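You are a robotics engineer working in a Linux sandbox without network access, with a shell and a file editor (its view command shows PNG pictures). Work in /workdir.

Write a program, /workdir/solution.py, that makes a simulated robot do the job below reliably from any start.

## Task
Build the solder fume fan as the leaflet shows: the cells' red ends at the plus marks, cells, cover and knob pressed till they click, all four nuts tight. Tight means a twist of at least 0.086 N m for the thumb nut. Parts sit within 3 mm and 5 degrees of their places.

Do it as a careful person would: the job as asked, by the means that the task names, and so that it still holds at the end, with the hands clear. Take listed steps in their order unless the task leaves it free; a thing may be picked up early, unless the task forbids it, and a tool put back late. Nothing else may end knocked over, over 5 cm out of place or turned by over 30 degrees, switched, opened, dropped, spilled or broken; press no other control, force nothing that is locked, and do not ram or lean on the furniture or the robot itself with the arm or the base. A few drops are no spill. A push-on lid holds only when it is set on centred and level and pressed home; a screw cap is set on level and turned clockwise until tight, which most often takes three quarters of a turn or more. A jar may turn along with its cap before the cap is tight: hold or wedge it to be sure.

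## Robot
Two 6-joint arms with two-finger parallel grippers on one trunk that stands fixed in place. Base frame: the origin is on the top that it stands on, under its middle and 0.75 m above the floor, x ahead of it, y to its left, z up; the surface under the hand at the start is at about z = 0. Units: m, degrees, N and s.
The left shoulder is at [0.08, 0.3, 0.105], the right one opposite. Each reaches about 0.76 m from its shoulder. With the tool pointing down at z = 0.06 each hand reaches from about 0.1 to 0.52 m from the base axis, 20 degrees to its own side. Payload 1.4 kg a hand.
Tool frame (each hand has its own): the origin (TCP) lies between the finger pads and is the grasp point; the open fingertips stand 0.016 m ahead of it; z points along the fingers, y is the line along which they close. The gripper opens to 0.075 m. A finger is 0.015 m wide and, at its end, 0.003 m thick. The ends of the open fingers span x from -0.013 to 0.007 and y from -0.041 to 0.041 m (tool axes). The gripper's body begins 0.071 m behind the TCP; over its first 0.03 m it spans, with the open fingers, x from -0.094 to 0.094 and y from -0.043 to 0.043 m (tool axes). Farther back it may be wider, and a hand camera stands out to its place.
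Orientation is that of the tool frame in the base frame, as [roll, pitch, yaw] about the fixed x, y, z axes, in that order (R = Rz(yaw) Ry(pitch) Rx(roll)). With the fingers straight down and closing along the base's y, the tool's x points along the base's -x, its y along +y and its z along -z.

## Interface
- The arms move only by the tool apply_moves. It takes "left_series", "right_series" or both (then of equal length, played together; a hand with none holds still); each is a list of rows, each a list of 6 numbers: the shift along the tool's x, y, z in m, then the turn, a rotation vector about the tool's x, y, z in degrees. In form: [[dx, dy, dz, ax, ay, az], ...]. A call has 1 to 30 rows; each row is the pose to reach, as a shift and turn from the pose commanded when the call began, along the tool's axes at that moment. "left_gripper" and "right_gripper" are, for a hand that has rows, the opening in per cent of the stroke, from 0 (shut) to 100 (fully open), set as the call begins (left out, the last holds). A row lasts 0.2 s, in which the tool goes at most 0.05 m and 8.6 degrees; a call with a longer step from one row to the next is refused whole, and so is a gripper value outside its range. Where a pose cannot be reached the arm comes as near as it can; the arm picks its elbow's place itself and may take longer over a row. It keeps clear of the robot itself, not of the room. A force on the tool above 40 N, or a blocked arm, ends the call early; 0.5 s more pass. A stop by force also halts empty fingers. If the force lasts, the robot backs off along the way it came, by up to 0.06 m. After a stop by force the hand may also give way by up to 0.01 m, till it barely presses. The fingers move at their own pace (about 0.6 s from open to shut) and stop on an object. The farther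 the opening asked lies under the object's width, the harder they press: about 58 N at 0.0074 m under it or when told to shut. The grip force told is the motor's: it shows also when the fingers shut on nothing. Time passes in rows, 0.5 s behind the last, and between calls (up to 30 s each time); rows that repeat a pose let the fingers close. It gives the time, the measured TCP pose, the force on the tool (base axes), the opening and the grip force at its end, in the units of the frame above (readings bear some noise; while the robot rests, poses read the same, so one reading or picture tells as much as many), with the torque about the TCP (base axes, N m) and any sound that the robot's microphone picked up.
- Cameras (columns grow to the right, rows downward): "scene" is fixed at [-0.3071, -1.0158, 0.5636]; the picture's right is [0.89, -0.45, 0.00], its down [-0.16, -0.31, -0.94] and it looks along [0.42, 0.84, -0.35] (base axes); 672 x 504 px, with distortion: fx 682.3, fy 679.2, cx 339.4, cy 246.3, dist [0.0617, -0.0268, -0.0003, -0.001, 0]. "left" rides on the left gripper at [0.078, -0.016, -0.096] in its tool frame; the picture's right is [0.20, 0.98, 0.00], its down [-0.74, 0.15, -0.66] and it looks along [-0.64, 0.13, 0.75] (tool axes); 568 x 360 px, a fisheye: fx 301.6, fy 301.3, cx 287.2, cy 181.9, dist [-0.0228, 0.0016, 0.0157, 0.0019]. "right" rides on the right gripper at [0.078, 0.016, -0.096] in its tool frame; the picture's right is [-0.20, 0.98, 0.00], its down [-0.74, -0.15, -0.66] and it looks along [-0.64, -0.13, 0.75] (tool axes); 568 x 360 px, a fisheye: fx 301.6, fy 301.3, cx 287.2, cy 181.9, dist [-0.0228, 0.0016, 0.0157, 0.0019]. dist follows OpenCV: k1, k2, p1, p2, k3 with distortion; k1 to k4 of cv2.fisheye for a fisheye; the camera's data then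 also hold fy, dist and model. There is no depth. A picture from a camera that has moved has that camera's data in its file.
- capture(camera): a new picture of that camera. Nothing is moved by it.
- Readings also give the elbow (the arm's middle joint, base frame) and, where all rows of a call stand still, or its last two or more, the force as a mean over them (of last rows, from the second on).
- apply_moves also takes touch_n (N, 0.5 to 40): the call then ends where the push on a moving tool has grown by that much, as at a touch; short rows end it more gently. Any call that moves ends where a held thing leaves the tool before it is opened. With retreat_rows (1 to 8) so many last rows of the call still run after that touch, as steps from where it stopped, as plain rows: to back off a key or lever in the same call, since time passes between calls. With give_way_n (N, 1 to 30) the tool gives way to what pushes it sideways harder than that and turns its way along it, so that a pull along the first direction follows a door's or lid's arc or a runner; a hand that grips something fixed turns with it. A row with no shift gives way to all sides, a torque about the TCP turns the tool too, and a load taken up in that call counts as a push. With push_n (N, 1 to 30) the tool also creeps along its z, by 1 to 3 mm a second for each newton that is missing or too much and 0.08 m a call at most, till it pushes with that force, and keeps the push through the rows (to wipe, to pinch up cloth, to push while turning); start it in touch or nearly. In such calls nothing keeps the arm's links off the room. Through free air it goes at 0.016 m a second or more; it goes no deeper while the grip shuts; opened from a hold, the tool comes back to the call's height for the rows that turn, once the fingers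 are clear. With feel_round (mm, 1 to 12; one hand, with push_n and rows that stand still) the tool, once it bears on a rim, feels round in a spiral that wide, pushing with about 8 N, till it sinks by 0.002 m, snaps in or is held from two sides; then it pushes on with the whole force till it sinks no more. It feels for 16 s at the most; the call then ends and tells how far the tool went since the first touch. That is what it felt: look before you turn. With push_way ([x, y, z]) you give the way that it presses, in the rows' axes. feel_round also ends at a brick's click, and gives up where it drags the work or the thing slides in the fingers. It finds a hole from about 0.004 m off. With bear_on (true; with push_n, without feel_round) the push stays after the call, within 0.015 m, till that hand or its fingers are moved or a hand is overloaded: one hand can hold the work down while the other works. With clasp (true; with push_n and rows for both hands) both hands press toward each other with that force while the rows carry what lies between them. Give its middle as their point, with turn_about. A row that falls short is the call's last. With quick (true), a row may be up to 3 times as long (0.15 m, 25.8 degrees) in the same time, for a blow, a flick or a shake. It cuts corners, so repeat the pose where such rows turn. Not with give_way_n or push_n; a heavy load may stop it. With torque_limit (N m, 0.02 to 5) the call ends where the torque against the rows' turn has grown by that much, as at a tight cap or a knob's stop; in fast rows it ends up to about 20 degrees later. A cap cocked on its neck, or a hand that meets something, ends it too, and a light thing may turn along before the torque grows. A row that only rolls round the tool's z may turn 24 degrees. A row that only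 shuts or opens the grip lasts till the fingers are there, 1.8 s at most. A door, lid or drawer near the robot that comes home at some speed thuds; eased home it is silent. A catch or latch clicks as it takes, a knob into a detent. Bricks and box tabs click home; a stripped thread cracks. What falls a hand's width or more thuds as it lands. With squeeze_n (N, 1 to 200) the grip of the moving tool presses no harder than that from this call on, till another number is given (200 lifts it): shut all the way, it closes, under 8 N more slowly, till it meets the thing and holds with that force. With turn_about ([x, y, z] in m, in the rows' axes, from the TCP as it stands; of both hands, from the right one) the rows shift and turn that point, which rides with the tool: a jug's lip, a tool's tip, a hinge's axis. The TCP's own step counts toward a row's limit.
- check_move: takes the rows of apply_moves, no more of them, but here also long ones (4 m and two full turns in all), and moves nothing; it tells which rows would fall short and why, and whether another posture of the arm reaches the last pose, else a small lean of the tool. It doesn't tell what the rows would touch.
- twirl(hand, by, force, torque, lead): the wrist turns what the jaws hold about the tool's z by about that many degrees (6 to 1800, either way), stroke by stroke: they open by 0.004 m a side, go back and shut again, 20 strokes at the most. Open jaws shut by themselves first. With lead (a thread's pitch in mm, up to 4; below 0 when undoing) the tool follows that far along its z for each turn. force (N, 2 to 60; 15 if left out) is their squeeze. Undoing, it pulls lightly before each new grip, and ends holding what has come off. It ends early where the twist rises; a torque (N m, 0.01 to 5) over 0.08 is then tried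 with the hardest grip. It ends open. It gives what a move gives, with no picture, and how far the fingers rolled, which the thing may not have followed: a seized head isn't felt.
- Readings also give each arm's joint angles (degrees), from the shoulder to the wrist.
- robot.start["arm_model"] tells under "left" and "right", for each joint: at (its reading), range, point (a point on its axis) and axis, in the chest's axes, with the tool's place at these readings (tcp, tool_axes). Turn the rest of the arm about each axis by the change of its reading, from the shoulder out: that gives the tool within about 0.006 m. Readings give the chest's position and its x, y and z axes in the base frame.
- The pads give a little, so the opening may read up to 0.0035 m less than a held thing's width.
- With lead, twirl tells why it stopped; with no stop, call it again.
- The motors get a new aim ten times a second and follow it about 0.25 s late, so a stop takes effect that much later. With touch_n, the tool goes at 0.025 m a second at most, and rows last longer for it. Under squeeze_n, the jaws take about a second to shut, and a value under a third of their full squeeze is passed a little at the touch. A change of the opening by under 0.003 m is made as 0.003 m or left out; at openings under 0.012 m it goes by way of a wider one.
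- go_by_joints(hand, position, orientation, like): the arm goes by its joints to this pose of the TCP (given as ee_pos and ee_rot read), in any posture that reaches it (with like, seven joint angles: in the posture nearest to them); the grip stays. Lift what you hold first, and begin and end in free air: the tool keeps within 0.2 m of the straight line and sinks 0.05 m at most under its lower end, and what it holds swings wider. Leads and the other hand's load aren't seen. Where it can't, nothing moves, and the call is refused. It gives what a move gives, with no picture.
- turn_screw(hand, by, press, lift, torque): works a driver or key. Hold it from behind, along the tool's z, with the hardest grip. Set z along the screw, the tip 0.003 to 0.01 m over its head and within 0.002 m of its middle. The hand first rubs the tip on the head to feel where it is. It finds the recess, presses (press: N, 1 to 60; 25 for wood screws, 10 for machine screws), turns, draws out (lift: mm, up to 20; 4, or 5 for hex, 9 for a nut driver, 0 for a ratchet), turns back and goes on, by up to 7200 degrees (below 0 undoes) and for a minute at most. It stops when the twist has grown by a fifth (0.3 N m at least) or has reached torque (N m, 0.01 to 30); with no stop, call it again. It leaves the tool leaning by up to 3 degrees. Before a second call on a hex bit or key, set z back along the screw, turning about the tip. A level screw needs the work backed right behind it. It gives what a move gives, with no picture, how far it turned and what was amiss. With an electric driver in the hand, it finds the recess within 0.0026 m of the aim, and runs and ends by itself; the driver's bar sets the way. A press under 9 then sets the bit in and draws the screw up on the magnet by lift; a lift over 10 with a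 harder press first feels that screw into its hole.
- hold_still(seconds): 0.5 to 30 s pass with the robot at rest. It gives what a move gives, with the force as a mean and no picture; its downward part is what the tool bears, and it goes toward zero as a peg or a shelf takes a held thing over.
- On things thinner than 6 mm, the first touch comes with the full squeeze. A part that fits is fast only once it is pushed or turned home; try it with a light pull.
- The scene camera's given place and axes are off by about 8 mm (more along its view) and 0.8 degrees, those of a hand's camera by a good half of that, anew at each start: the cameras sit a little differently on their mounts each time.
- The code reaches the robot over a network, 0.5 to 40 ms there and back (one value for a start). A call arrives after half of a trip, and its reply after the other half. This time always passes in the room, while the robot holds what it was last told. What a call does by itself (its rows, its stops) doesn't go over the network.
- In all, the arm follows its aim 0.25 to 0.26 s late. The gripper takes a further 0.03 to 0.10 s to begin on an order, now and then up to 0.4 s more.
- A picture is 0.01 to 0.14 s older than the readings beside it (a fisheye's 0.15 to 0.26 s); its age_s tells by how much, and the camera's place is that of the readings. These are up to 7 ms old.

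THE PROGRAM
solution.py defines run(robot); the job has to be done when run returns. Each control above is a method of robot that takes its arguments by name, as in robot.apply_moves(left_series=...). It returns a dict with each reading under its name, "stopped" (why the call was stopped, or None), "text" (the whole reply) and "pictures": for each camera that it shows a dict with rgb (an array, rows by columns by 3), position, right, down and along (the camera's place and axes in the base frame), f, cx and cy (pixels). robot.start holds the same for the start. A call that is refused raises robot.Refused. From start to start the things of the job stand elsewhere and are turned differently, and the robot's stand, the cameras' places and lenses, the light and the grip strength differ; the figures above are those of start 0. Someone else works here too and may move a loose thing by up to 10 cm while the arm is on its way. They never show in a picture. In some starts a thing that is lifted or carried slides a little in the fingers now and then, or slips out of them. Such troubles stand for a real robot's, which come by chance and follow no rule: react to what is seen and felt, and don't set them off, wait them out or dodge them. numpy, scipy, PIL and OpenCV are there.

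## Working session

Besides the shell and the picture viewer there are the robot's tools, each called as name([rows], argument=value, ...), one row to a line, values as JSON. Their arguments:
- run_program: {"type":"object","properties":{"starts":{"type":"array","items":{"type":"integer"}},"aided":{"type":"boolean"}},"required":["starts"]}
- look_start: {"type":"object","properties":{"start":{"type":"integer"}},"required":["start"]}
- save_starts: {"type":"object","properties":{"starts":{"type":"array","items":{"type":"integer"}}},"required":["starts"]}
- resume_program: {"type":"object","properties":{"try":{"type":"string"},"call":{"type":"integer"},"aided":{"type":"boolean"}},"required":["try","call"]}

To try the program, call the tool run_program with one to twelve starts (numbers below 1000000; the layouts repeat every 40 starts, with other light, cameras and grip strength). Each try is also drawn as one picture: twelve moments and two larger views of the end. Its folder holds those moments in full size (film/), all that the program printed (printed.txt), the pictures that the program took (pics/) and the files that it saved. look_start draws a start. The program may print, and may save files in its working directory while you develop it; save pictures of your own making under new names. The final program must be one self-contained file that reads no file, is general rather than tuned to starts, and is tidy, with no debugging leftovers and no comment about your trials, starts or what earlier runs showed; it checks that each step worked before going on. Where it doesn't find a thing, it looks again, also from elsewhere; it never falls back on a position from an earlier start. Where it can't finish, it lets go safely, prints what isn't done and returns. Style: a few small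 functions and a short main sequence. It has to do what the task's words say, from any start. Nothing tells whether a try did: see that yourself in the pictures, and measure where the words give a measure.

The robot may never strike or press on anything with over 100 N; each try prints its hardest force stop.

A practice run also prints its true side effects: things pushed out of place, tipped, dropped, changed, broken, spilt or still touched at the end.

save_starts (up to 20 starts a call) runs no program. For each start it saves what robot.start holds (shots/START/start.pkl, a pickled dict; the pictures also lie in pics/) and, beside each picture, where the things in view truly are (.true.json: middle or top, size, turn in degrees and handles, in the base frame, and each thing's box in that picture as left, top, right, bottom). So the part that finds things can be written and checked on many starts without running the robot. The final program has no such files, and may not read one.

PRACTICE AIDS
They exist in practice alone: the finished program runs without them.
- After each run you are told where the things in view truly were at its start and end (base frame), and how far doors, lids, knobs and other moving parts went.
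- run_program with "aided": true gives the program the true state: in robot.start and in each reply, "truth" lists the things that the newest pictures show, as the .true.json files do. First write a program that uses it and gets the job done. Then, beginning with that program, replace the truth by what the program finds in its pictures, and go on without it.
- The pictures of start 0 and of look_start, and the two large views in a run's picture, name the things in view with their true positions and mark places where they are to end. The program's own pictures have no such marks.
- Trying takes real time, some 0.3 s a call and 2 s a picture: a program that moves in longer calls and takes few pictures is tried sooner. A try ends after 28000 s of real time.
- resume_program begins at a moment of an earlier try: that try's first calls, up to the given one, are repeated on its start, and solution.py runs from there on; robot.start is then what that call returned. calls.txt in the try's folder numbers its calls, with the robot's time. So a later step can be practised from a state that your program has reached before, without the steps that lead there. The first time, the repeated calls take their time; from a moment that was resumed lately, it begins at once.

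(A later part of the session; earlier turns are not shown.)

```bash
cd /workdir && cat dev/mk.sh dev/build.sh dev/ed.py dev/load.py dev/tr.py; echo ------; cat dev/t_dry.py; ls dev; ls runs 2>/dev/null | tail -30; ls
```

```text
#!/bin/bash
# snapshot src and write a tracing solution.py
cd /workdir; d=/workdir/tmp/snap_$(date +%d%H%M%S); cp -r src $d
cat > solution.py <<E
import sys,os; sys.path.insert(0,'/workdir/dev'); os.environ['SRC']='$d'
import tr
def run(robot): tr.go(robot)
E
echo $d
#!/bin/bash
# concatenates src into the self-contained solution.py
cd /workdir; cat src/*.py > ${1:-solution.py}; python -m pyflakes ${1:-solution.py} 2>/dev/null; python -c "import ast;ast.parse(open('${1:-solution.py}').read())"; wc -l ${1:-solution.py}
def sub(path,a,b,n=1):
    path='/workdir/'+path
    s=open(path).read(); assert s.count(a)>=1,(path,a); assert n==0 or s.count(a)==n,(path,a,s.count(a)); open(path,'w').write(s.replace(a,b))
def cut(path,start,end,new):
    path='/workdir/'+path
    s=open(path).read(); assert s.count(start)==1,(start,s.count(start)); a=s.index(start); b=s.index(end,a+1) if end else len(s); open(path,'w').write(s[:a]+new+s[b:])
import glob,os,pickle,json,time,sys
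os.environ.setdefault('OMP_NUM_THREADS','1');os.environ.setdefault('OPENBLAS_NUM_THREADS','1')
for _f in sorted(glob.glob(os.environ.get('SRC','/workdir/src')+'/*.py')): exec(compile(open(_f).read(),_f,'exec'))
np.set_printoptions(linewidth=200,suppress=True,precision=2)
def show(view,pix=(),good=None,sc=2,crop=None):
    im=(255*np.clip(view.rgb[:,:,::-1]/210.,0,1)**0.65).astype(np.uint8)
    im=cv2.resize(im,None,fx=sc,fy=sc,interpolation=cv2.INTER_CUBIC)
    for i,uv in enumerate(pix):
        cv2.circle(im,tuple((((uv+.5)*sc-.5)*16).astype(int).tolist()),14,(0,255,0) if good is None or good[i] else (255,0,255),-1,cv2.LINE_AA,4)
    im=np.ascontiguousarray(im[::-1,::-1])
    if crop: im=im[int(crop[1]*sc):int(crop[3]*sc),int(crop[0]*sc):int(crop[2]*sc)]
    return im
def tile(ims,cols,name='/workdir/tmp/a.png'):
    ims=list(ims)
    H=max(i.shape[0] for i in ims);W=max(i.shape[1] for i in ims)
    ims=[np.pad(i,((0,H-i.shape[0]),(0,W-i.shape[1]),(0,0))) for i in ims]
    while len(ims)%cols: ims.append(ims[0]*0)
    cv2.imwrite(name,np.vstack([np.hstack(ims[i:i+cols]) for i in range(0,len(ims),cols)]))
KIND={'fume fan base':'base','rubber spacer':'spacer','square fan':'fan','filter frame':'frame','carbon filter':'filter','fan guard':'guard','round cell':'cell','thumb nut':'nut','cell cover':'cover'}
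def kind_of(t): return KIND.get(t['name'],'knob' if 'knob' in t['name'] else None)
def true_pose(t):
    k=kind_of(t); c=t['centre']
    z={'cell':c[2],'guard':t['foot_top_z'][0]}.get(k,0)
    return flat_pose((c[0],c[1],z),t['yaw'])
def nominal(side):
    s=1 if side=='left' else -1
    return pose((.0782,-s*.0163,-.0958),Rotation.from_euler('xyz',(-41.04,0,90-s*11.705),degrees=True).as_matrix())
PIL={'left':np.array([.06,.3,.105]),'right':np.array([.06,-.3,.105])}
def truth_of(s,extra=()):
    tr={}
    for f in glob.glob(f'/workdir/shots/{s%40}/pics/*.true.json'):
        for t in json.load(open(f))['things']: tr[(t['name'],tuple(t['centre'][:2]))]=t
    for t in extra: tr.setdefault((t['name'],tuple(t['centre'][:2])),t)
    return [t for t in tr.values() if kind_of(t)]
class FakeRobot:
    start=pickle.load(open('/workdir/shots/0/start.pkl','rb'))
def load_survey(path,arms):
    L=pickle.load(open(path,'rb'));views=[]
    for l in L:
        t=arms[l['side']].tool;t.q,t.play,t.gap=l['q'],l['play'],l['gap'];v=View(l['pic'],t);v.T=t.camera.T;v.side=l['side'];views.append(v)
    s=int(path.split('start')[1].split('/')[0])
    return views,truth_of(s,[t for l in L for t in l.get('truth') or []])
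def rect(views,T,half,res=.25,power=6):
    g=np.arange(-half,half,res)*MM;X,Y=np.meshgrid(g,-g);P=act(T,np.stack([X,Y,0*X],-1));acc=0;W=1e-12
    for v in views:
        px=v.pixels(P);e=v.T[:3,3];d=np.linalg.norm(P-e,axis=-1);s=slice(None,None,8)
        Tt=v.T@inverse(v.tool.camera.local);pcs=[(so,Tt@pose((0,sd*v.gap/2,0))) for sd in FINGERS for so in FINGERS[sd]]+[(PALM,Tt)]
        free=np.isinf(cast(pcs,e,((P-e)/d[...,None])[s,s].reshape(-1,3))[0]).reshape(d[s,s].shape)
        free=cv2.resize(cv2.erode(free.astype(np.uint8),np.ones((3,3))),d.shape[::-1])
        w=(v.inside(px)*free*(.2/d)**power)[...,None];acc=acc+w*cv2.remap(v.rgb,px.astype(np.float32),None,cv2.INTER_CUBIC);W=W+w
    im=(255*np.clip(acc/W/210,0,1)**.65).astype(np.uint8)[:,:,::-1].copy()
    for k in np.arange(-(half//10)*10,half,10): 
        i=int((k+half)/res);im[i,:6]=im[:6,i]=(0,0,255)
    return im
def calibrated(path):
    B=Belief();arms={s:Arm(FakeRobot,s,B) for s in PIL};views,tr=load_survey(path,arms);things=[]
    for t in tr:
        th=Thing(B,kind_of(t)); th.put(None,true_pose(t),spread(1,1,.15,.15,.15,1)); things.append(th)
    P0=B.P.copy()
    for p in range(3):
        B.P=P0.copy()
        for v in views: observe(B,v,things,things)
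    return B,arms,views,things
def pic_of(run,n):
    """picture taken by call n (by the proxy's count)"""
    caps=[l[0] for l in pickle.load(open(run+'/calls.pkl','rb')) if l[1]=='capture']
    fs=sorted([x for x in glob.glob(run+'/pics/*.png') if '/000_' not in x],key=lambda x:int(x.split('/')[-1].split('_')[0]))[-len(caps):]
    p=fs[caps.index(n)];j=json.load(open(p[:-3]+'json'));j['rgb']=cv2.imread(p)[:,:,::-1];return j
"""tracing wrapper"""
import load,harness,traceback,resource
from load import *
from harness import Proxy
cv2.setNumThreads(1)
OUT=['notes.txt']
def note(*a):
    t=Proxy.log[-1][3].get('t',0) if Proxy.log else 0
    with open(OUT[0],'a') as f: print('%d t%.0f'%(Proxy.n,t or 0),*a,file=f)
def tw(v): return '[%s|%s]'%(' '.join('%.1f'%x for x in v[:3]*1e3),' '.join('%.1f'%x for x in np.degrees(v[3:])))
def wrap(owner,name,after=None,before=None):
    f=getattr(owner,name)
    def g(*a,**k):
        if before: before(*a,**k)
        r=f(*a,**k)
        if after: after(r,*a,**k)
        return r
    g.__name__=name;setattr(owner,name,g)
def callers():
    return [f for f in traceback.walk_stack(None) if '/dev/' not in f[0].f_code.co_filename]
def rel(bench,t):
    if t.parent is None: return 'at%s%.0f'%((t.T[:3,3]*1e3).round(1),yaw_of(t.T))
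    if t.parent is bench.base: return 'on%s y%.0f t%.1f'%((t.local[:3,3]*1e3).round(1),yaw_of(t.local),tilt_of(t.local))
    return 'in'+tw(bench.belief.x[t.block])
def a_sight(r,bench,arm,doubts):
    fr=[f for f,_ in callers() if f.f_code.co_name not in('require','sight','<listcomp>')][0];L=fr.f_locals
    s=' '.join('%s %.2f/%d %s'%(t.kind,*bench.view.scores.get(t,(-1,0)),rel(bench,t)) for t in dict.fromkeys([x for x in [bench.held(arm)] if x]+list(doubts)))
    note(' ',fr.f_code.co_name,arm.side[0],'f%.2f'%bench.view.scores[arm.tool][0],s,'LOST' if r else '','lastmiss'+tw(L['miss']) if 'miss' in L else '')
def a_send(r,arm,aims,gap=None,**o):
    rep=Proxy.log[-1][3];F=np.array(rep[arm.side+'_ft_force'])
    if rep.get('heard') or rep['stopped'] or np.linalg.norm(F)>14: note('   heard',rep.get('heard'),'F',F)
    if gap is not None and len(aims)<7: note('   grip %.1f -> %.1f %.0fN'%(gap*1e3,arm.tool.gap*1e3,arm.squeeze))
def a_choose(r,bench,parts,step):
    thing,arm,G,ideal=r;T=thing.T@G
    note(' choose',arm.side,rel(bench,thing),'lean %.0f'%((180-tilt_of(G))*-np.sign(G[2,0])),'head %.0f'%((yaw_of(T)+360)%360-180),'ideal %.1f'%ideal)
def a_stroke(r,w): note('   stroke angle %.0f by %.0f h %.2f'%(w.angle,r[0],w.height()*1e3),Proxy.log[-1][3]['stopped'] and 'STOP',Proxy.log[-1][3][w.arm.side+'_torque'])
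def a_bear(r,arm,T,point,force): note('   bear %d z %.1f tilt %.1f'%(force,(arm.tool.T-T)[2,3]*1e3,np.degrees(np.linalg.norm(twist_between(T,arm.tool.T)[3:5]))),Proxy.log[-1][3][arm.side+'_ft_force'],Proxy.log[-1][3][arm.side+'_torque'])
def a_move(r,f,*h,**k):
    if h[-1]<f.step.entry: note('   move %.1f h %.1f'%(h[-1]*1e3,f.height()*1e3),Proxy.log[-1][3][f.arm.side+'_ft_force'],'gap %.1f'%(f.arm.tool.gap*1e3))
STATE={}
def b_step(bench,step,steps):
    STATE.update(bench=bench,steps=steps);note('STEP',steps.index(step),step.kind,'cpu %.0f rss %d'%(time.process_time(),resource.getrusage(0).ru_maxrss/1e3))
    if STATE.get('live'):
        pickle.dump((Proxy.n,bench,steps),open('ck_%d%s.pkl'%(steps.index(step),'b'*step.done),'wb'));harness.finish()
def a_stock(r,bench,views): note('stock',' '.join('%s:%s'%(t.kind,rel(bench,t) if t.known else 'MISSING') for t in bench.things))
def said(*a):
    e=sys.exception();note('!!',*a,'@'+','.join(x.name for x in traceback.extract_tb(e.__traceback__)[1:] if x.name!='g') if e else '');print(Proxy.n,*a)
def install():
    wrap(Bench,'sight',a_sight);wrap(Arm,'send',a_send);wrap(load,'choose_grip',a_choose);wrap(Wrench,'stroke',a_stroke);wrap(Fitting,'move',a_move);wrap(Arm,'bear_down',a_bear);wrap(Bench,'inspect',lambda r,b,t,p,a,h:note('  inspect',(a[:3,3]*1e3).round(),r))
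    wrap(load,'carry_out',before=b_step);wrap(Bench,'take_stock',a_stock);load.print=said
    wrap(Bench,'find',lambda r,b,t:note(' found',t.kind,rel(b,t)),lambda b,t:note(' find',t.kind));wrap(load,'put_aside',before=lambda b,a,t,s:note(' aside',t.kind))
def go(robot,main=None):
    install();STATE['live']=True;open('src.txt','w').write(os.environ.get('SRC',''))
    pickle.dump({k:v for k,v in robot.start.items() if k!='pictures'},open('start.pkl','wb'))
    try: (main or load.run)(Proxy(robot))
    except Exception: note('CRASH',traceback.format_exc());raise
    finally: harness.finish()
------
"""kinematic dry run: no pictures, perfect arm"""
import load
from load import *
import traceback;VERB=os.environ.get('V')
class Dry:
    Refused=KeyError
    def __init__(s):
        s.start=dict(FakeRobot.start);s.r=dict(s.start);s.T={k:read_pose(s.r,k) for k in PIL};s.t=0;s.n=0;s.b=None;s.kind=None;s.minroom=1;s.tight=set();s.pics=0
    def apply_moves(s,**kw):
        side='left' if 'left_series' in kw else 'right';rows=np.array(kw[side+'_series']);k=3 if kw.get('quick') else 1;assert 1<=len(rows)<=30
        P=[pose()]+[pose(r[:3],Rotation.from_rotvec(r[3:],degrees=True).as_matrix()) for r in rows]
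        for A,B in zip(P,P[1:]):
            t=twist_between(A,B)
            assert np.linalg.norm(t[:3])<=.05*k and np.degrees(np.linalg.norm(t[3:]))<=8.6*k,('step',t)
        arm=s.b.arms[side=='right']
        for B in P[1:]:
            q=arm_angles(inverse(arm.pillar)@s.T[side]@B);assert arm.tool.room(q)>-3,q
            T=arm.tool.pose_at(q)
            if T[0,3]<.24:
                c=Obstacles([s.b.trunk]).clearances(arm,T,round(min(kw.get(side+'_gripper',arm.tool.gap/.00075)*.00075,.075),3));s.minroom=min(s.minroom,c.min())
                if c.min()<0 and VERB: print(s.kind,side,[f.name for f in traceback.extract_stack()[-7:-2]],T[:3,3]*1e3,q,c*1e3)
        stop=False
        if 'torque_limit' in kw and s.step.part.parent is s.b.base:
            s.strokes.append(np.abs(rows[-1,3:]).max());stop=s.step.part in s.tight or sum(s.strokes)>2300
            if stop: s.tight.add(s.step.part);P=P[:1]
        s.T[side]=s.T[side]@P[-1];s.t+=.2*len(rows)+.5;s.n+=1
        r=s.r;r[side+'_ee_pos']=s.T[side][:3,3];r[side+'_ee_rot']=Rotation.from_matrix(s.T[side][:3,:3]).as_euler('xyz',degrees=True)
        if side+'_gripper' in kw:
            g=kw[side+'_gripper']*.00075;w=(GRIPS[s.kind][0]-1.2)*MM if s.kind else 0
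            r[side+'_finger_gap']=max(g,w);r[side+'_grasp_force']=10*(g<w)
        r['stopped']=None;r['heard']='snap'
        if stop: r['stopped']='torque'
        return r
def one(s):
    r=Dry();b=Bench(r);r.b=b;out=[];t0=time.process_time()
    b.trunk.put(None,pose(),np.zeros(6));b.clutter=np.zeros(field_grid(MAP_CELL,0).shape[:2],bool)
    for t in truth_of(s):
        th=[x for x in b.things if x.kind==kind_of(t) and not x.known]
        if th: th[0].put(None,true_pose(t),np.zeros(6))
    for k,t in enumerate(b.things):
        if not t.known: t.put(None,flat_pose((*next(Planner(b,t).spots(t))[:2],LEVELS.get(t.kind,(0,))[-1]*MM)),np.zeros(6))
    b.far=max(act(T,so.points)[:,0].max() for t in b.known() for so,T in t.pieces())
    def sight(arm,d): r.pics+=1;return []
    b.sight=sight;steps=leaflet();log=[]
    load.print=lambda m:log.append(m+'@'+','.join(x.name for x in traceback.extract_tb(sys.exception().__traceback__)[2:]))
    cg=load.choose_grip
    def choose(bench,parts,step):
        thing,arm,G,ideal=o=cg(bench,parts,step);c=Planner(bench,thing).cost(arm,thing.T@G,open_gap(thing.kind),head_room(thing.kind))
        out.append('%s%s%d %.0f/%.0f'%(step.kind[:2],arm.side[0].upper(),round((180-tilt_of(G))/10*-np.sign(G[2,0])),c,ideal)) if c>2.5 or ideal>2.5 or tilt_of(G)<165 else 0;return o
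    load.choose_grip=choose
    ff=load.Fitting.finish
    def fin(self):
        if self.thing.kind=='nut': self.move(3.4*MM);self.height=lambda:3.4*MM
        ff(self)
    load.Fitting.finish=fin
    try:
        for st in steps+steps[-4:]:
            r.kind=st.kind;r.step=st;r.strokes=[];carry_out(b,st,steps)
            if len(r.strokes)>1: out.append('[%d]'%r.strokes[0])
    except Setback as e: log.append('GIVE UP '+str(e))
    load.choose_grip=cg;load.Fitting.finish=ff
    return '%2d t%d n%d p%d cpu%d room%.0f '%(s,r.t,r.n,r.pics,time.process_time()-t0,r.minroom*1e3)+' '.join(out)+' '+' '.join(dict.fromkeys(log))
if __name__=='__main__':
    import multiprocessing as mp
    cv2.setNumThreads(1)
    with mp.Pool(2) as p:
        for r in p.imap(one,[int(a) for a in sys.argv[1:]] or range(40)): print(r,flush=True)
__pycache__
arm0.py
ba.py
ba2.py
build.sh
cam0.py
cover.py
dv.py
ed.py
fing.py
fit0.py
harness.py
kin.py
load.py
mk.sh
mont.py
nt.sh
p1.py
pv.py
pz.py
reg.py
rf.py
rp.py
sn.py
sv.py
t.py
t_band.py
t_bare.py
t_clut.py
t_col.py
t_col2.py
t_corner.py
t_dbg.py
t_dry.py
t_est.py
t_fil.py
t_fil2.py
t_fil3.py
t_find.py
t_fric.py
t_hard.py
t_k.py
t_near.py
t_pfit.py
t_pfit2.py
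t_pfit3.py
t_pil.py
t_plan.py
t_plate.py
t_probe.py
t_slide.py
t_sp.py
t_stiff.py
t_stock.py
t_stock2.py
t_sync.py
t_trunk.py
t_where.py
tr.py
xp.py
zoom.py
020_start0
021_start0
022_start0
023_start0
024_start0
025_start0
026_start0
027_start0
027_start15
027_start18
027_start2
027_start24
027_start3
027_start37
027_start5
028_start0
029_start1
029_start10
029_start11
029_start4
029_start6
029_start7
029_start8
029_start9
030_start12
030_start13
030_start14
030_start15
030_start16
030_start3
dev
pics
runs
shots
solution.py
src
start0
tmp
```

```bash
cd /workdir && cat dev/rp.py dev/dv.py dev/nt.sh dev/pv.py dev/sv.py dev/rf.py dev/t_sp.py; ls tmp tmp/dump | head -80
```

```text
"""rp.py run...: replays a run with its own snapshot and dumps the state before each look to tmp/dump/RUN.pkl"""
import sys,os,subprocess
if len(sys.argv)>2:
    import multiprocessing.pool as mp
    mp.ThreadPool(2).map(lambda r:subprocess.run([sys.executable,__file__,r]),sys.argv[1:]);sys.exit()
RUN='/workdir/runs/'+sys.argv[1];os.environ['SRC']=open(RUN+'/src.txt').read()
import load,tr
from load import *
from harness import Proxy
log=pickle.load(open(RUN+'/calls.pkl','rb'))
caps=[l[0] for l in log if l[1]=='capture']
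fs=sorted([x for x in glob.glob(RUN+'/pics/*.png') if '/000_' not in x],key=lambda x:int(x.split('/')[-1].split('_')[0]))[-len(caps):]
def picture(n):
    p=fs[caps.index(n)];j=json.load(open(p[:-3]+'json'));j['rgb']=np.ascontiguousarray(cv2.imread(p)[:,:,::-1]);return j
class Done(BaseException): pass
class Replay:
    Refused=KeyError;start=pickle.load(open(RUN+'/start.pkl','rb'))
    def next(s,name):
        if Proxy.n>=len(log): raise Done
        l=log[Proxy.n];assert l[1]==name,(l[:2],name);return dict(l[3])
    def apply_moves(s,**k): return s.next('apply_moves')
    def capture(s,camera):
        o=s.next('capture');o['pictures']={camera:picture(Proxy.n+1)};return o
dumps={}
def state(bench):
    v,bench.view=bench.view,None;c,bench.clutter=bench.clutter,None;s=pickle.dumps(bench);bench.view,bench.clutter=v,c;return s
def before(bench,arm,doubts):
    fr=[f for f,_ in tr.callers() if f.f_code.co_name not in('require','sight','<listcomp>')][0];n=Proxy.n+1
    dumps[n]=dict(bench=state(bench),side=arm.side,doubts={bench.things.index(t):v for t,v in doubts.items()},where=fr.f_code.co_name,kinds=[t.kind for t in doubts],pic=fs[caps.index(n)],truth=log[n-1][3].get('truth'))
tr.OUT[0]='/dev/null';tr.wrap(Bench,'sight',before=before);load.print=lambda *a:0
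P=Proxy(Replay());cks=sorted(pickle.load(open(f,'rb'))[0:1]+(f,) for f in glob.glob(RUN+'/ck_*.pkl'))
for k,(n,f) in enumerate(cks):
    Proxy.n,bench,steps=pickle.load(open(f,'rb'))
    try: carry_out(bench,steps[int(os.path.basename(f)[3:-4].rstrip('b'))],steps)
    except (Done,Setback): pass
    except AssertionError as e: print(RUN,f,'diverged',e)
os.makedirs('/workdir/tmp/dump',exist_ok=True);pickle.dump(dumps,open('/workdir/tmp/dump/%s.pkl'%sys.argv[1],'wb'));print(RUN,len(dumps))
"""helpers on dumps"""
import load
from load import *
_D={}
def dump(r):
    if r not in _D: _D.clear();_D[r]=pickle.load(open('/workdir/tmp/dump/%s.pkl'%r,'rb'))
    return _D[r]
def open_at(r,n):
    d=dump(r)[n];b=pickle.loads(d['bench']);arm=[a for a in b.arms if a.side==d['side']][0]
    j=json.load(open(d['pic'][:-3]+'json'));j['rgb']=np.ascontiguousarray(cv2.imread(d['pic'])[:,:,::-1]);arm.view=lambda:View(j,arm.tool)
    return b,arm,{b.things[k]:v for k,v in d['doubts'].items()},d
def overlay(b,arm,txt='',sc=2.4,crop=(140,50,430,260)):
    v=b.view;owners=[arm.tool]+b.known();e,o,J=edge_terms(v,owners,owners);e.search(v,np.full(len(o),2.))
    im=np.ascontiguousarray(show(v,e.pixels,(e.strength*(abs(e.offset)<1.3))>.5,sc,crop));cv2.putText(im,txt,(4,16),0,.55,(0,0,255),2);return im
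def true_of(d,b,thing):
    """the truth's centre of a thing in the frame of the true base"""
    tr=[t for t in d['truth'] if kind_of(t)];base=[t for t in tr if kind_of(t)=='base'];ts=[t for t in tr if kind_of(t)==thing.kind]
    if not base or not ts: return None
    B=flat_pose((*base[0]['centre'][:2],0),base[0]['yaw']);mid=np.mean([s.centre for s in SOLIDS[thing.kind][:1]],0)*(0,0,1)
    mine=act(inverse(b.base.T)@thing.T,mid);t=min(ts,key=lambda t:np.linalg.norm(act(inverse(B),np.array(t['centre']))-mine))
    return (mine-act(inverse(B),np.array(t['centre'])))*1e3,t['tilt']
if __name__=='__main__':
    ims=[]
    for n in map(int,sys.argv[2:]):
        b,arm,db,d=open_at(sys.argv[1],n);b.sight(arm,db);t=list(db)[0]
        ims.append(overlay(b,arm,'%d %s %.2f'%(n,t.kind,b.view.scores[t][0]),*eval(os.environ.get('Z','()'))));print(n,d['where'],b.belief.x[t.block]*[1e3,1e3,1e3,57,57,57],true_of(d,b,t))
    tile(ims,min(2,len(ims)))
#!/bin/bash
# nt.sh run from to
awk -v a=$2 -v b=$3 '$1>=a && $1<=b' /workdir/runs/$1/notes.txt | sed 's/; the commanded pose is now the measured one//; s/base \([0-9./]*\) at\[[^]]*\][-0-9]*/b\1/; s/ t0  */ /; s/  */ /g' | cut -c1-${4:-170}
"""pv.py run n1 n2 ...: pictures, turned upright and brightened"""
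from load import *
run='/workdir/runs/'+sys.argv[1];ims=[];crop=os.environ.get('CROP','1')
for n in map(int,sys.argv[2:]):
    im=pic_of(run,n)['rgb'][::-1,::-1,::-1];im=(255*np.clip(im/210.,0,1)**.6).astype(np.uint8)
    if crop=='1': im=cv2.resize(im[40:270,130:440],None,fx=1.6,fy=1.6,interpolation=cv2.INTER_CUBIC)
    im=np.ascontiguousarray(im);cv2.putText(im,str(n),(4,16),0,.6,(0,0,255),2);ims.append(im)
tile(ims,min(3 if crop=='1' else 2,len(ims)))
"""survey views of a traced run"""
import load,harness
from load import *
def survey_of(run,b):
    run='/workdir/runs/'+run;log=pickle.load(open(run+'/calls.pkl','rb'));views=[];truth={}
    caps=[l[0] for l in log if l[1]=='capture'];fs=sorted([x for x in glob.glob(run+'/pics/*.png') if '/000_' not in x],key=lambda x:int(x.split('/')[-1].split('_')[0]))[-len(caps):]
    for n,name,kw,rep in log[:60]:
        if len(views)==16: break
        for t in rep.get('truth') or []: truth.setdefault((t['name'],tuple(t['centre'][:2])),t)
        if name=='apply_moves': b.arms['right_series' in kw].take_readings(rep)
        else:
            p=fs[caps.index(n)];j=json.load(open(p[:-3]+'json'));j['rgb']=np.ascontiguousarray(cv2.imread(p)[:,:,::-1]);views.append(View(j,b.arms[kw['camera']=='right'].tool))
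    return views,list(truth.values())
"""helpers: state of a run's bench at any capture (readings replayed from the nearest earlier dump)"""
from dv import *
def at(r,n):
    D=dump(r);k=max(x for x in D if x<=n);b,arm,db,d=open_at(r,k);b.sight(arm,db);del arm.view
    log=pickle.load(open('/workdir/runs/%s/calls.pkl'%r,'rb'))
    for m,name,kw,rep in log[k:n]:
        if name=='apply_moves': b.arms['right_series' in kw].take_readings(rep)
    arm=b.arms[log[n-1][2]['camera']=='right'];pic=pic_of('/workdir/runs/'+r,n);pic['rgb']=np.ascontiguousarray(pic['rgb']);arm.view=lambda:View(pic,arm.tool)
    return b,arm
import glob,re
for f in sorted(glob.glob('/workdir/runs/02[5-9]*/notes.txt')+glob.glob('/workdir/runs/03*/notes.txt')):
    L=open(f).read().split('\n')
    for i,l in enumerate(L):
        m=re.search(r'^(\d+) t\d+ +grip 9.2 -> ([\d.]+) (\d+)N',l)
        if m:
            nx=L[i+1];s=re.search(r'(pick|enter) (\w) f[\d.]+ spacer ([\d.]+)/\d+ in\[(.*?)\|',nx);n=0;sc=[]
            for k in L[i+1:]:
                if 'STEP' in k or '!!' in k: break
                n+='move 50.0' in k
                e=re.search(r'enter \w f[\d.]+ spacer ([\d.]+)',k)
                if e: sc.append(float(e[1]))
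            ch=[x for x in L[:i] if 'choose' in x][-1]
            print(f.split('/')[-2][:3]+'/'+f.split('/')[-2][9:],m[1],m[2],m[3],s.groups()[1:] if s else '', 'n',n,'sc %.2f'%(sum(sc)/max(len(sc),1)),re.search(r'lean \S+',ch)[0],'!!' if '!!' in k else '')
tmp:
a.png
b.png
ba0.pkl
ba1.pkl
built.py
cams.pkl
cams5.pkl
dump
e1.py
e2.py
e3.py
e4.py
e5.py
f1.py
f2.py
fing.pkl
kin.py
m0.png
m1.png
m2.png
m3.png
mont.py
near.pkl
ov.py
q1.py
q2.py
q3.py
q4.py
q5.py
q6.py
rp.log
snap_26134159
snap_26145647
snap_26165507
src_027
src_before_ctx
src_v0
t.py
tr.py

tmp/dump:
027_start0.pkl
027_start15.pkl
027_start18.pkl
027_start2.pkl
027_start24.pkl
027_start3.pkl
027_start37.pkl
027_start5.pkl
029_start1.pkl
029_start10.pkl
029_start11.pkl
029_start4.pkl
029_start6.pkl
029_start7.pkl
029_start8.pkl
029_start9.pkl
030_start14.pkl
030_start15.pkl
030_start16.pkl
030_start3.pkl
```

```bash
cd /workdir && grep -h "finish.*filter" runs/0[23]*/notes.txt | sed 's/base [^ ]* at[^]]*\][-0-9]*//' | cut -c1-140; python dev/t_sp.py | awk '{printf "%s gap %s N %s idx %.1f %s\n",$1,$3,$4,$4+8*($3-10),$NF}' | sort -k7 -n | tail -22; cat dev/harness.py; cat dev/t_clut.py | head -40
```

```text
361 t0   finish r f0.91  filter 0.97/44 on[41.9  7.  55. ] y90 t0.9  
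444 t0   finish l f0.87  filter 0.90/32 on[42.1  8.3 54.1] y-90 t0.5  
381 t0   finish r f0.88  filter 0.88/33 on[42.2  8.6 53.5] y-180 t0.3  
365 t0   finish l f0.87  filter 0.98/43 on[41.1  7.7 55.2] y-180 t1.0  
593 t0   finish r f0.94  filter 0.67/43 on[42.5  7.5 54.5] y90 t0.7  
362 t0   finish r f0.93  filter 0.95/43 on[41.2  8.3 55.1] y-0 t1.0  
394 t0   finish r f0.91  filter 0.83/44 on[41.8  7.2 54.8] y-1 t0.9  
352 t0   finish r f0.87  filter 0.90/32 on[42.   8.3 53.8] y-180 t0.5  
338 t0   finish r f0.91  filter 0.90/32 on[42.5  8.  54. ] y90 t0.6  
579 t0   finish l f0.89  filter 0.97/32 on[39.   7.6 56.8] y90 t0.7  
029/9 gap 10.9 N 10 idx 17.2 10
030/13 gap 10.4 N 14 idx 17.2 0
030/14 gap 10.9 N 10 idx 17.2 0
030/16 gap 10.4 N 14 idx 17.2 0
029/10 gap 10.7 N 12 idx 17.6 0
029/9 gap 10.7 N 12 idx 17.6 0
030/12 gap 10.5 N 14 idx 18.0 0
030/14 gap 10.5 N 14 idx 18.0 0
029/1 gap 10.9 N 11 idx 18.2 0
030/15 gap 10.9 N 11 idx 18.2 0
029/8 gap 9.7 N 21 idx 18.6 0
030/12 gap 10.6 N 14 idx 18.8 0
030/13 gap 10.0 N 19 idx 19.0 0
030/3 gap 11.2 N 15 idx 24.6 !!
029/11 gap 10.4 N 22 idx 25.2 !!
029/4 gap 11.2 N 19 idx 28.6 10
029/1 gap 7.8 N 49 idx 31.4 !!
030/16 gap 10.8 N 25 idx 31.4 !!
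029/6 gap 8.3 N 46 idx 32.4 !!
030/16 gap 11.1 N 25 idx 33.8 !!
029/1 gap 8.2 N 50 idx 35.6 !!
030/14 gap 8.4 N 50 idx 37.2 !!
import load,pickle,time,numpy as np
class Proxy:
    """logs calls; survives pickling"""
    real=None; n=0; log=[]; aided=None
    Refused=Exception
    def __init__(s,robot): Proxy.real=robot; Proxy.Refused=robot.Refused
    def __getstate__(s): return {}
    def __setstate__(s,d): pass
    @property
    def start(s): return Proxy.real.start
    def __getattr__(s,name):
        if name.startswith('__'): raise AttributeError(name)
        def call(**kw):
            o=getattr(Proxy.real,name)(**kw); Proxy.n+=1
            Proxy.log.append((Proxy.n,name,kw,{k:v for k,v in o.items() if k!='pictures'}))
            if o.get('truth'):
                for t in o['truth']: Proxy.last_truth=o['truth']
            return o
        return call
def note(*a):
    with open('notes.txt','a') as f: print(Proxy.n,*a,file=f)
def checkpoint(name,state): pickle.dump((Proxy.n,state),open(f'ck_{name}.pkl','wb')); note('CHECKPOINT',name)
def restore(path):
    Proxy.n,state=pickle.load(open(path,'rb')); return state
def finish(): pickle.dump(Proxy.log,open('calls.pkl','wb'))
from load import *
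import harness
ims=[]
for r in (1,4,6,7,8,9,10,11):
    n,b,steps=pickle.load(open('/workdir/runs/029_start%d/ck_0.pkl'%r,'rb'))
    c=b.clutter.astype(np.uint8);d=lambda n:cv2.getStructuringElement(cv2.MORPH_ELLIPSE,(n,n))
    big=cv2.morphologyEx(cv2.morphologyEx(c,cv2.MORPH_CLOSE,d(7)),cv2.MORPH_OPEN,d(29))
    im=np.dstack([c*120+big*130,c*120,b.footprints(b.known(),0)*255]).astype(np.uint8)[::-1,::-1]
    im=cv2.resize(im,None,fx=1.25,fy=1.25,interpolation=cv2.INTER_NEAREST)
    far=max(act(T,s.points)[:,0].max() for t in b.known() for s,T in t.pieces());y=int((FIELD[1,0]-far)/MAP_CELL*1.25);im[y]=(0,255,0)
    cv2.putText(im,'%d far %.3f'%(r,far),(4,280),0,.5,(255,255,255),1);ims.append(im)
tile(ims,4)
```

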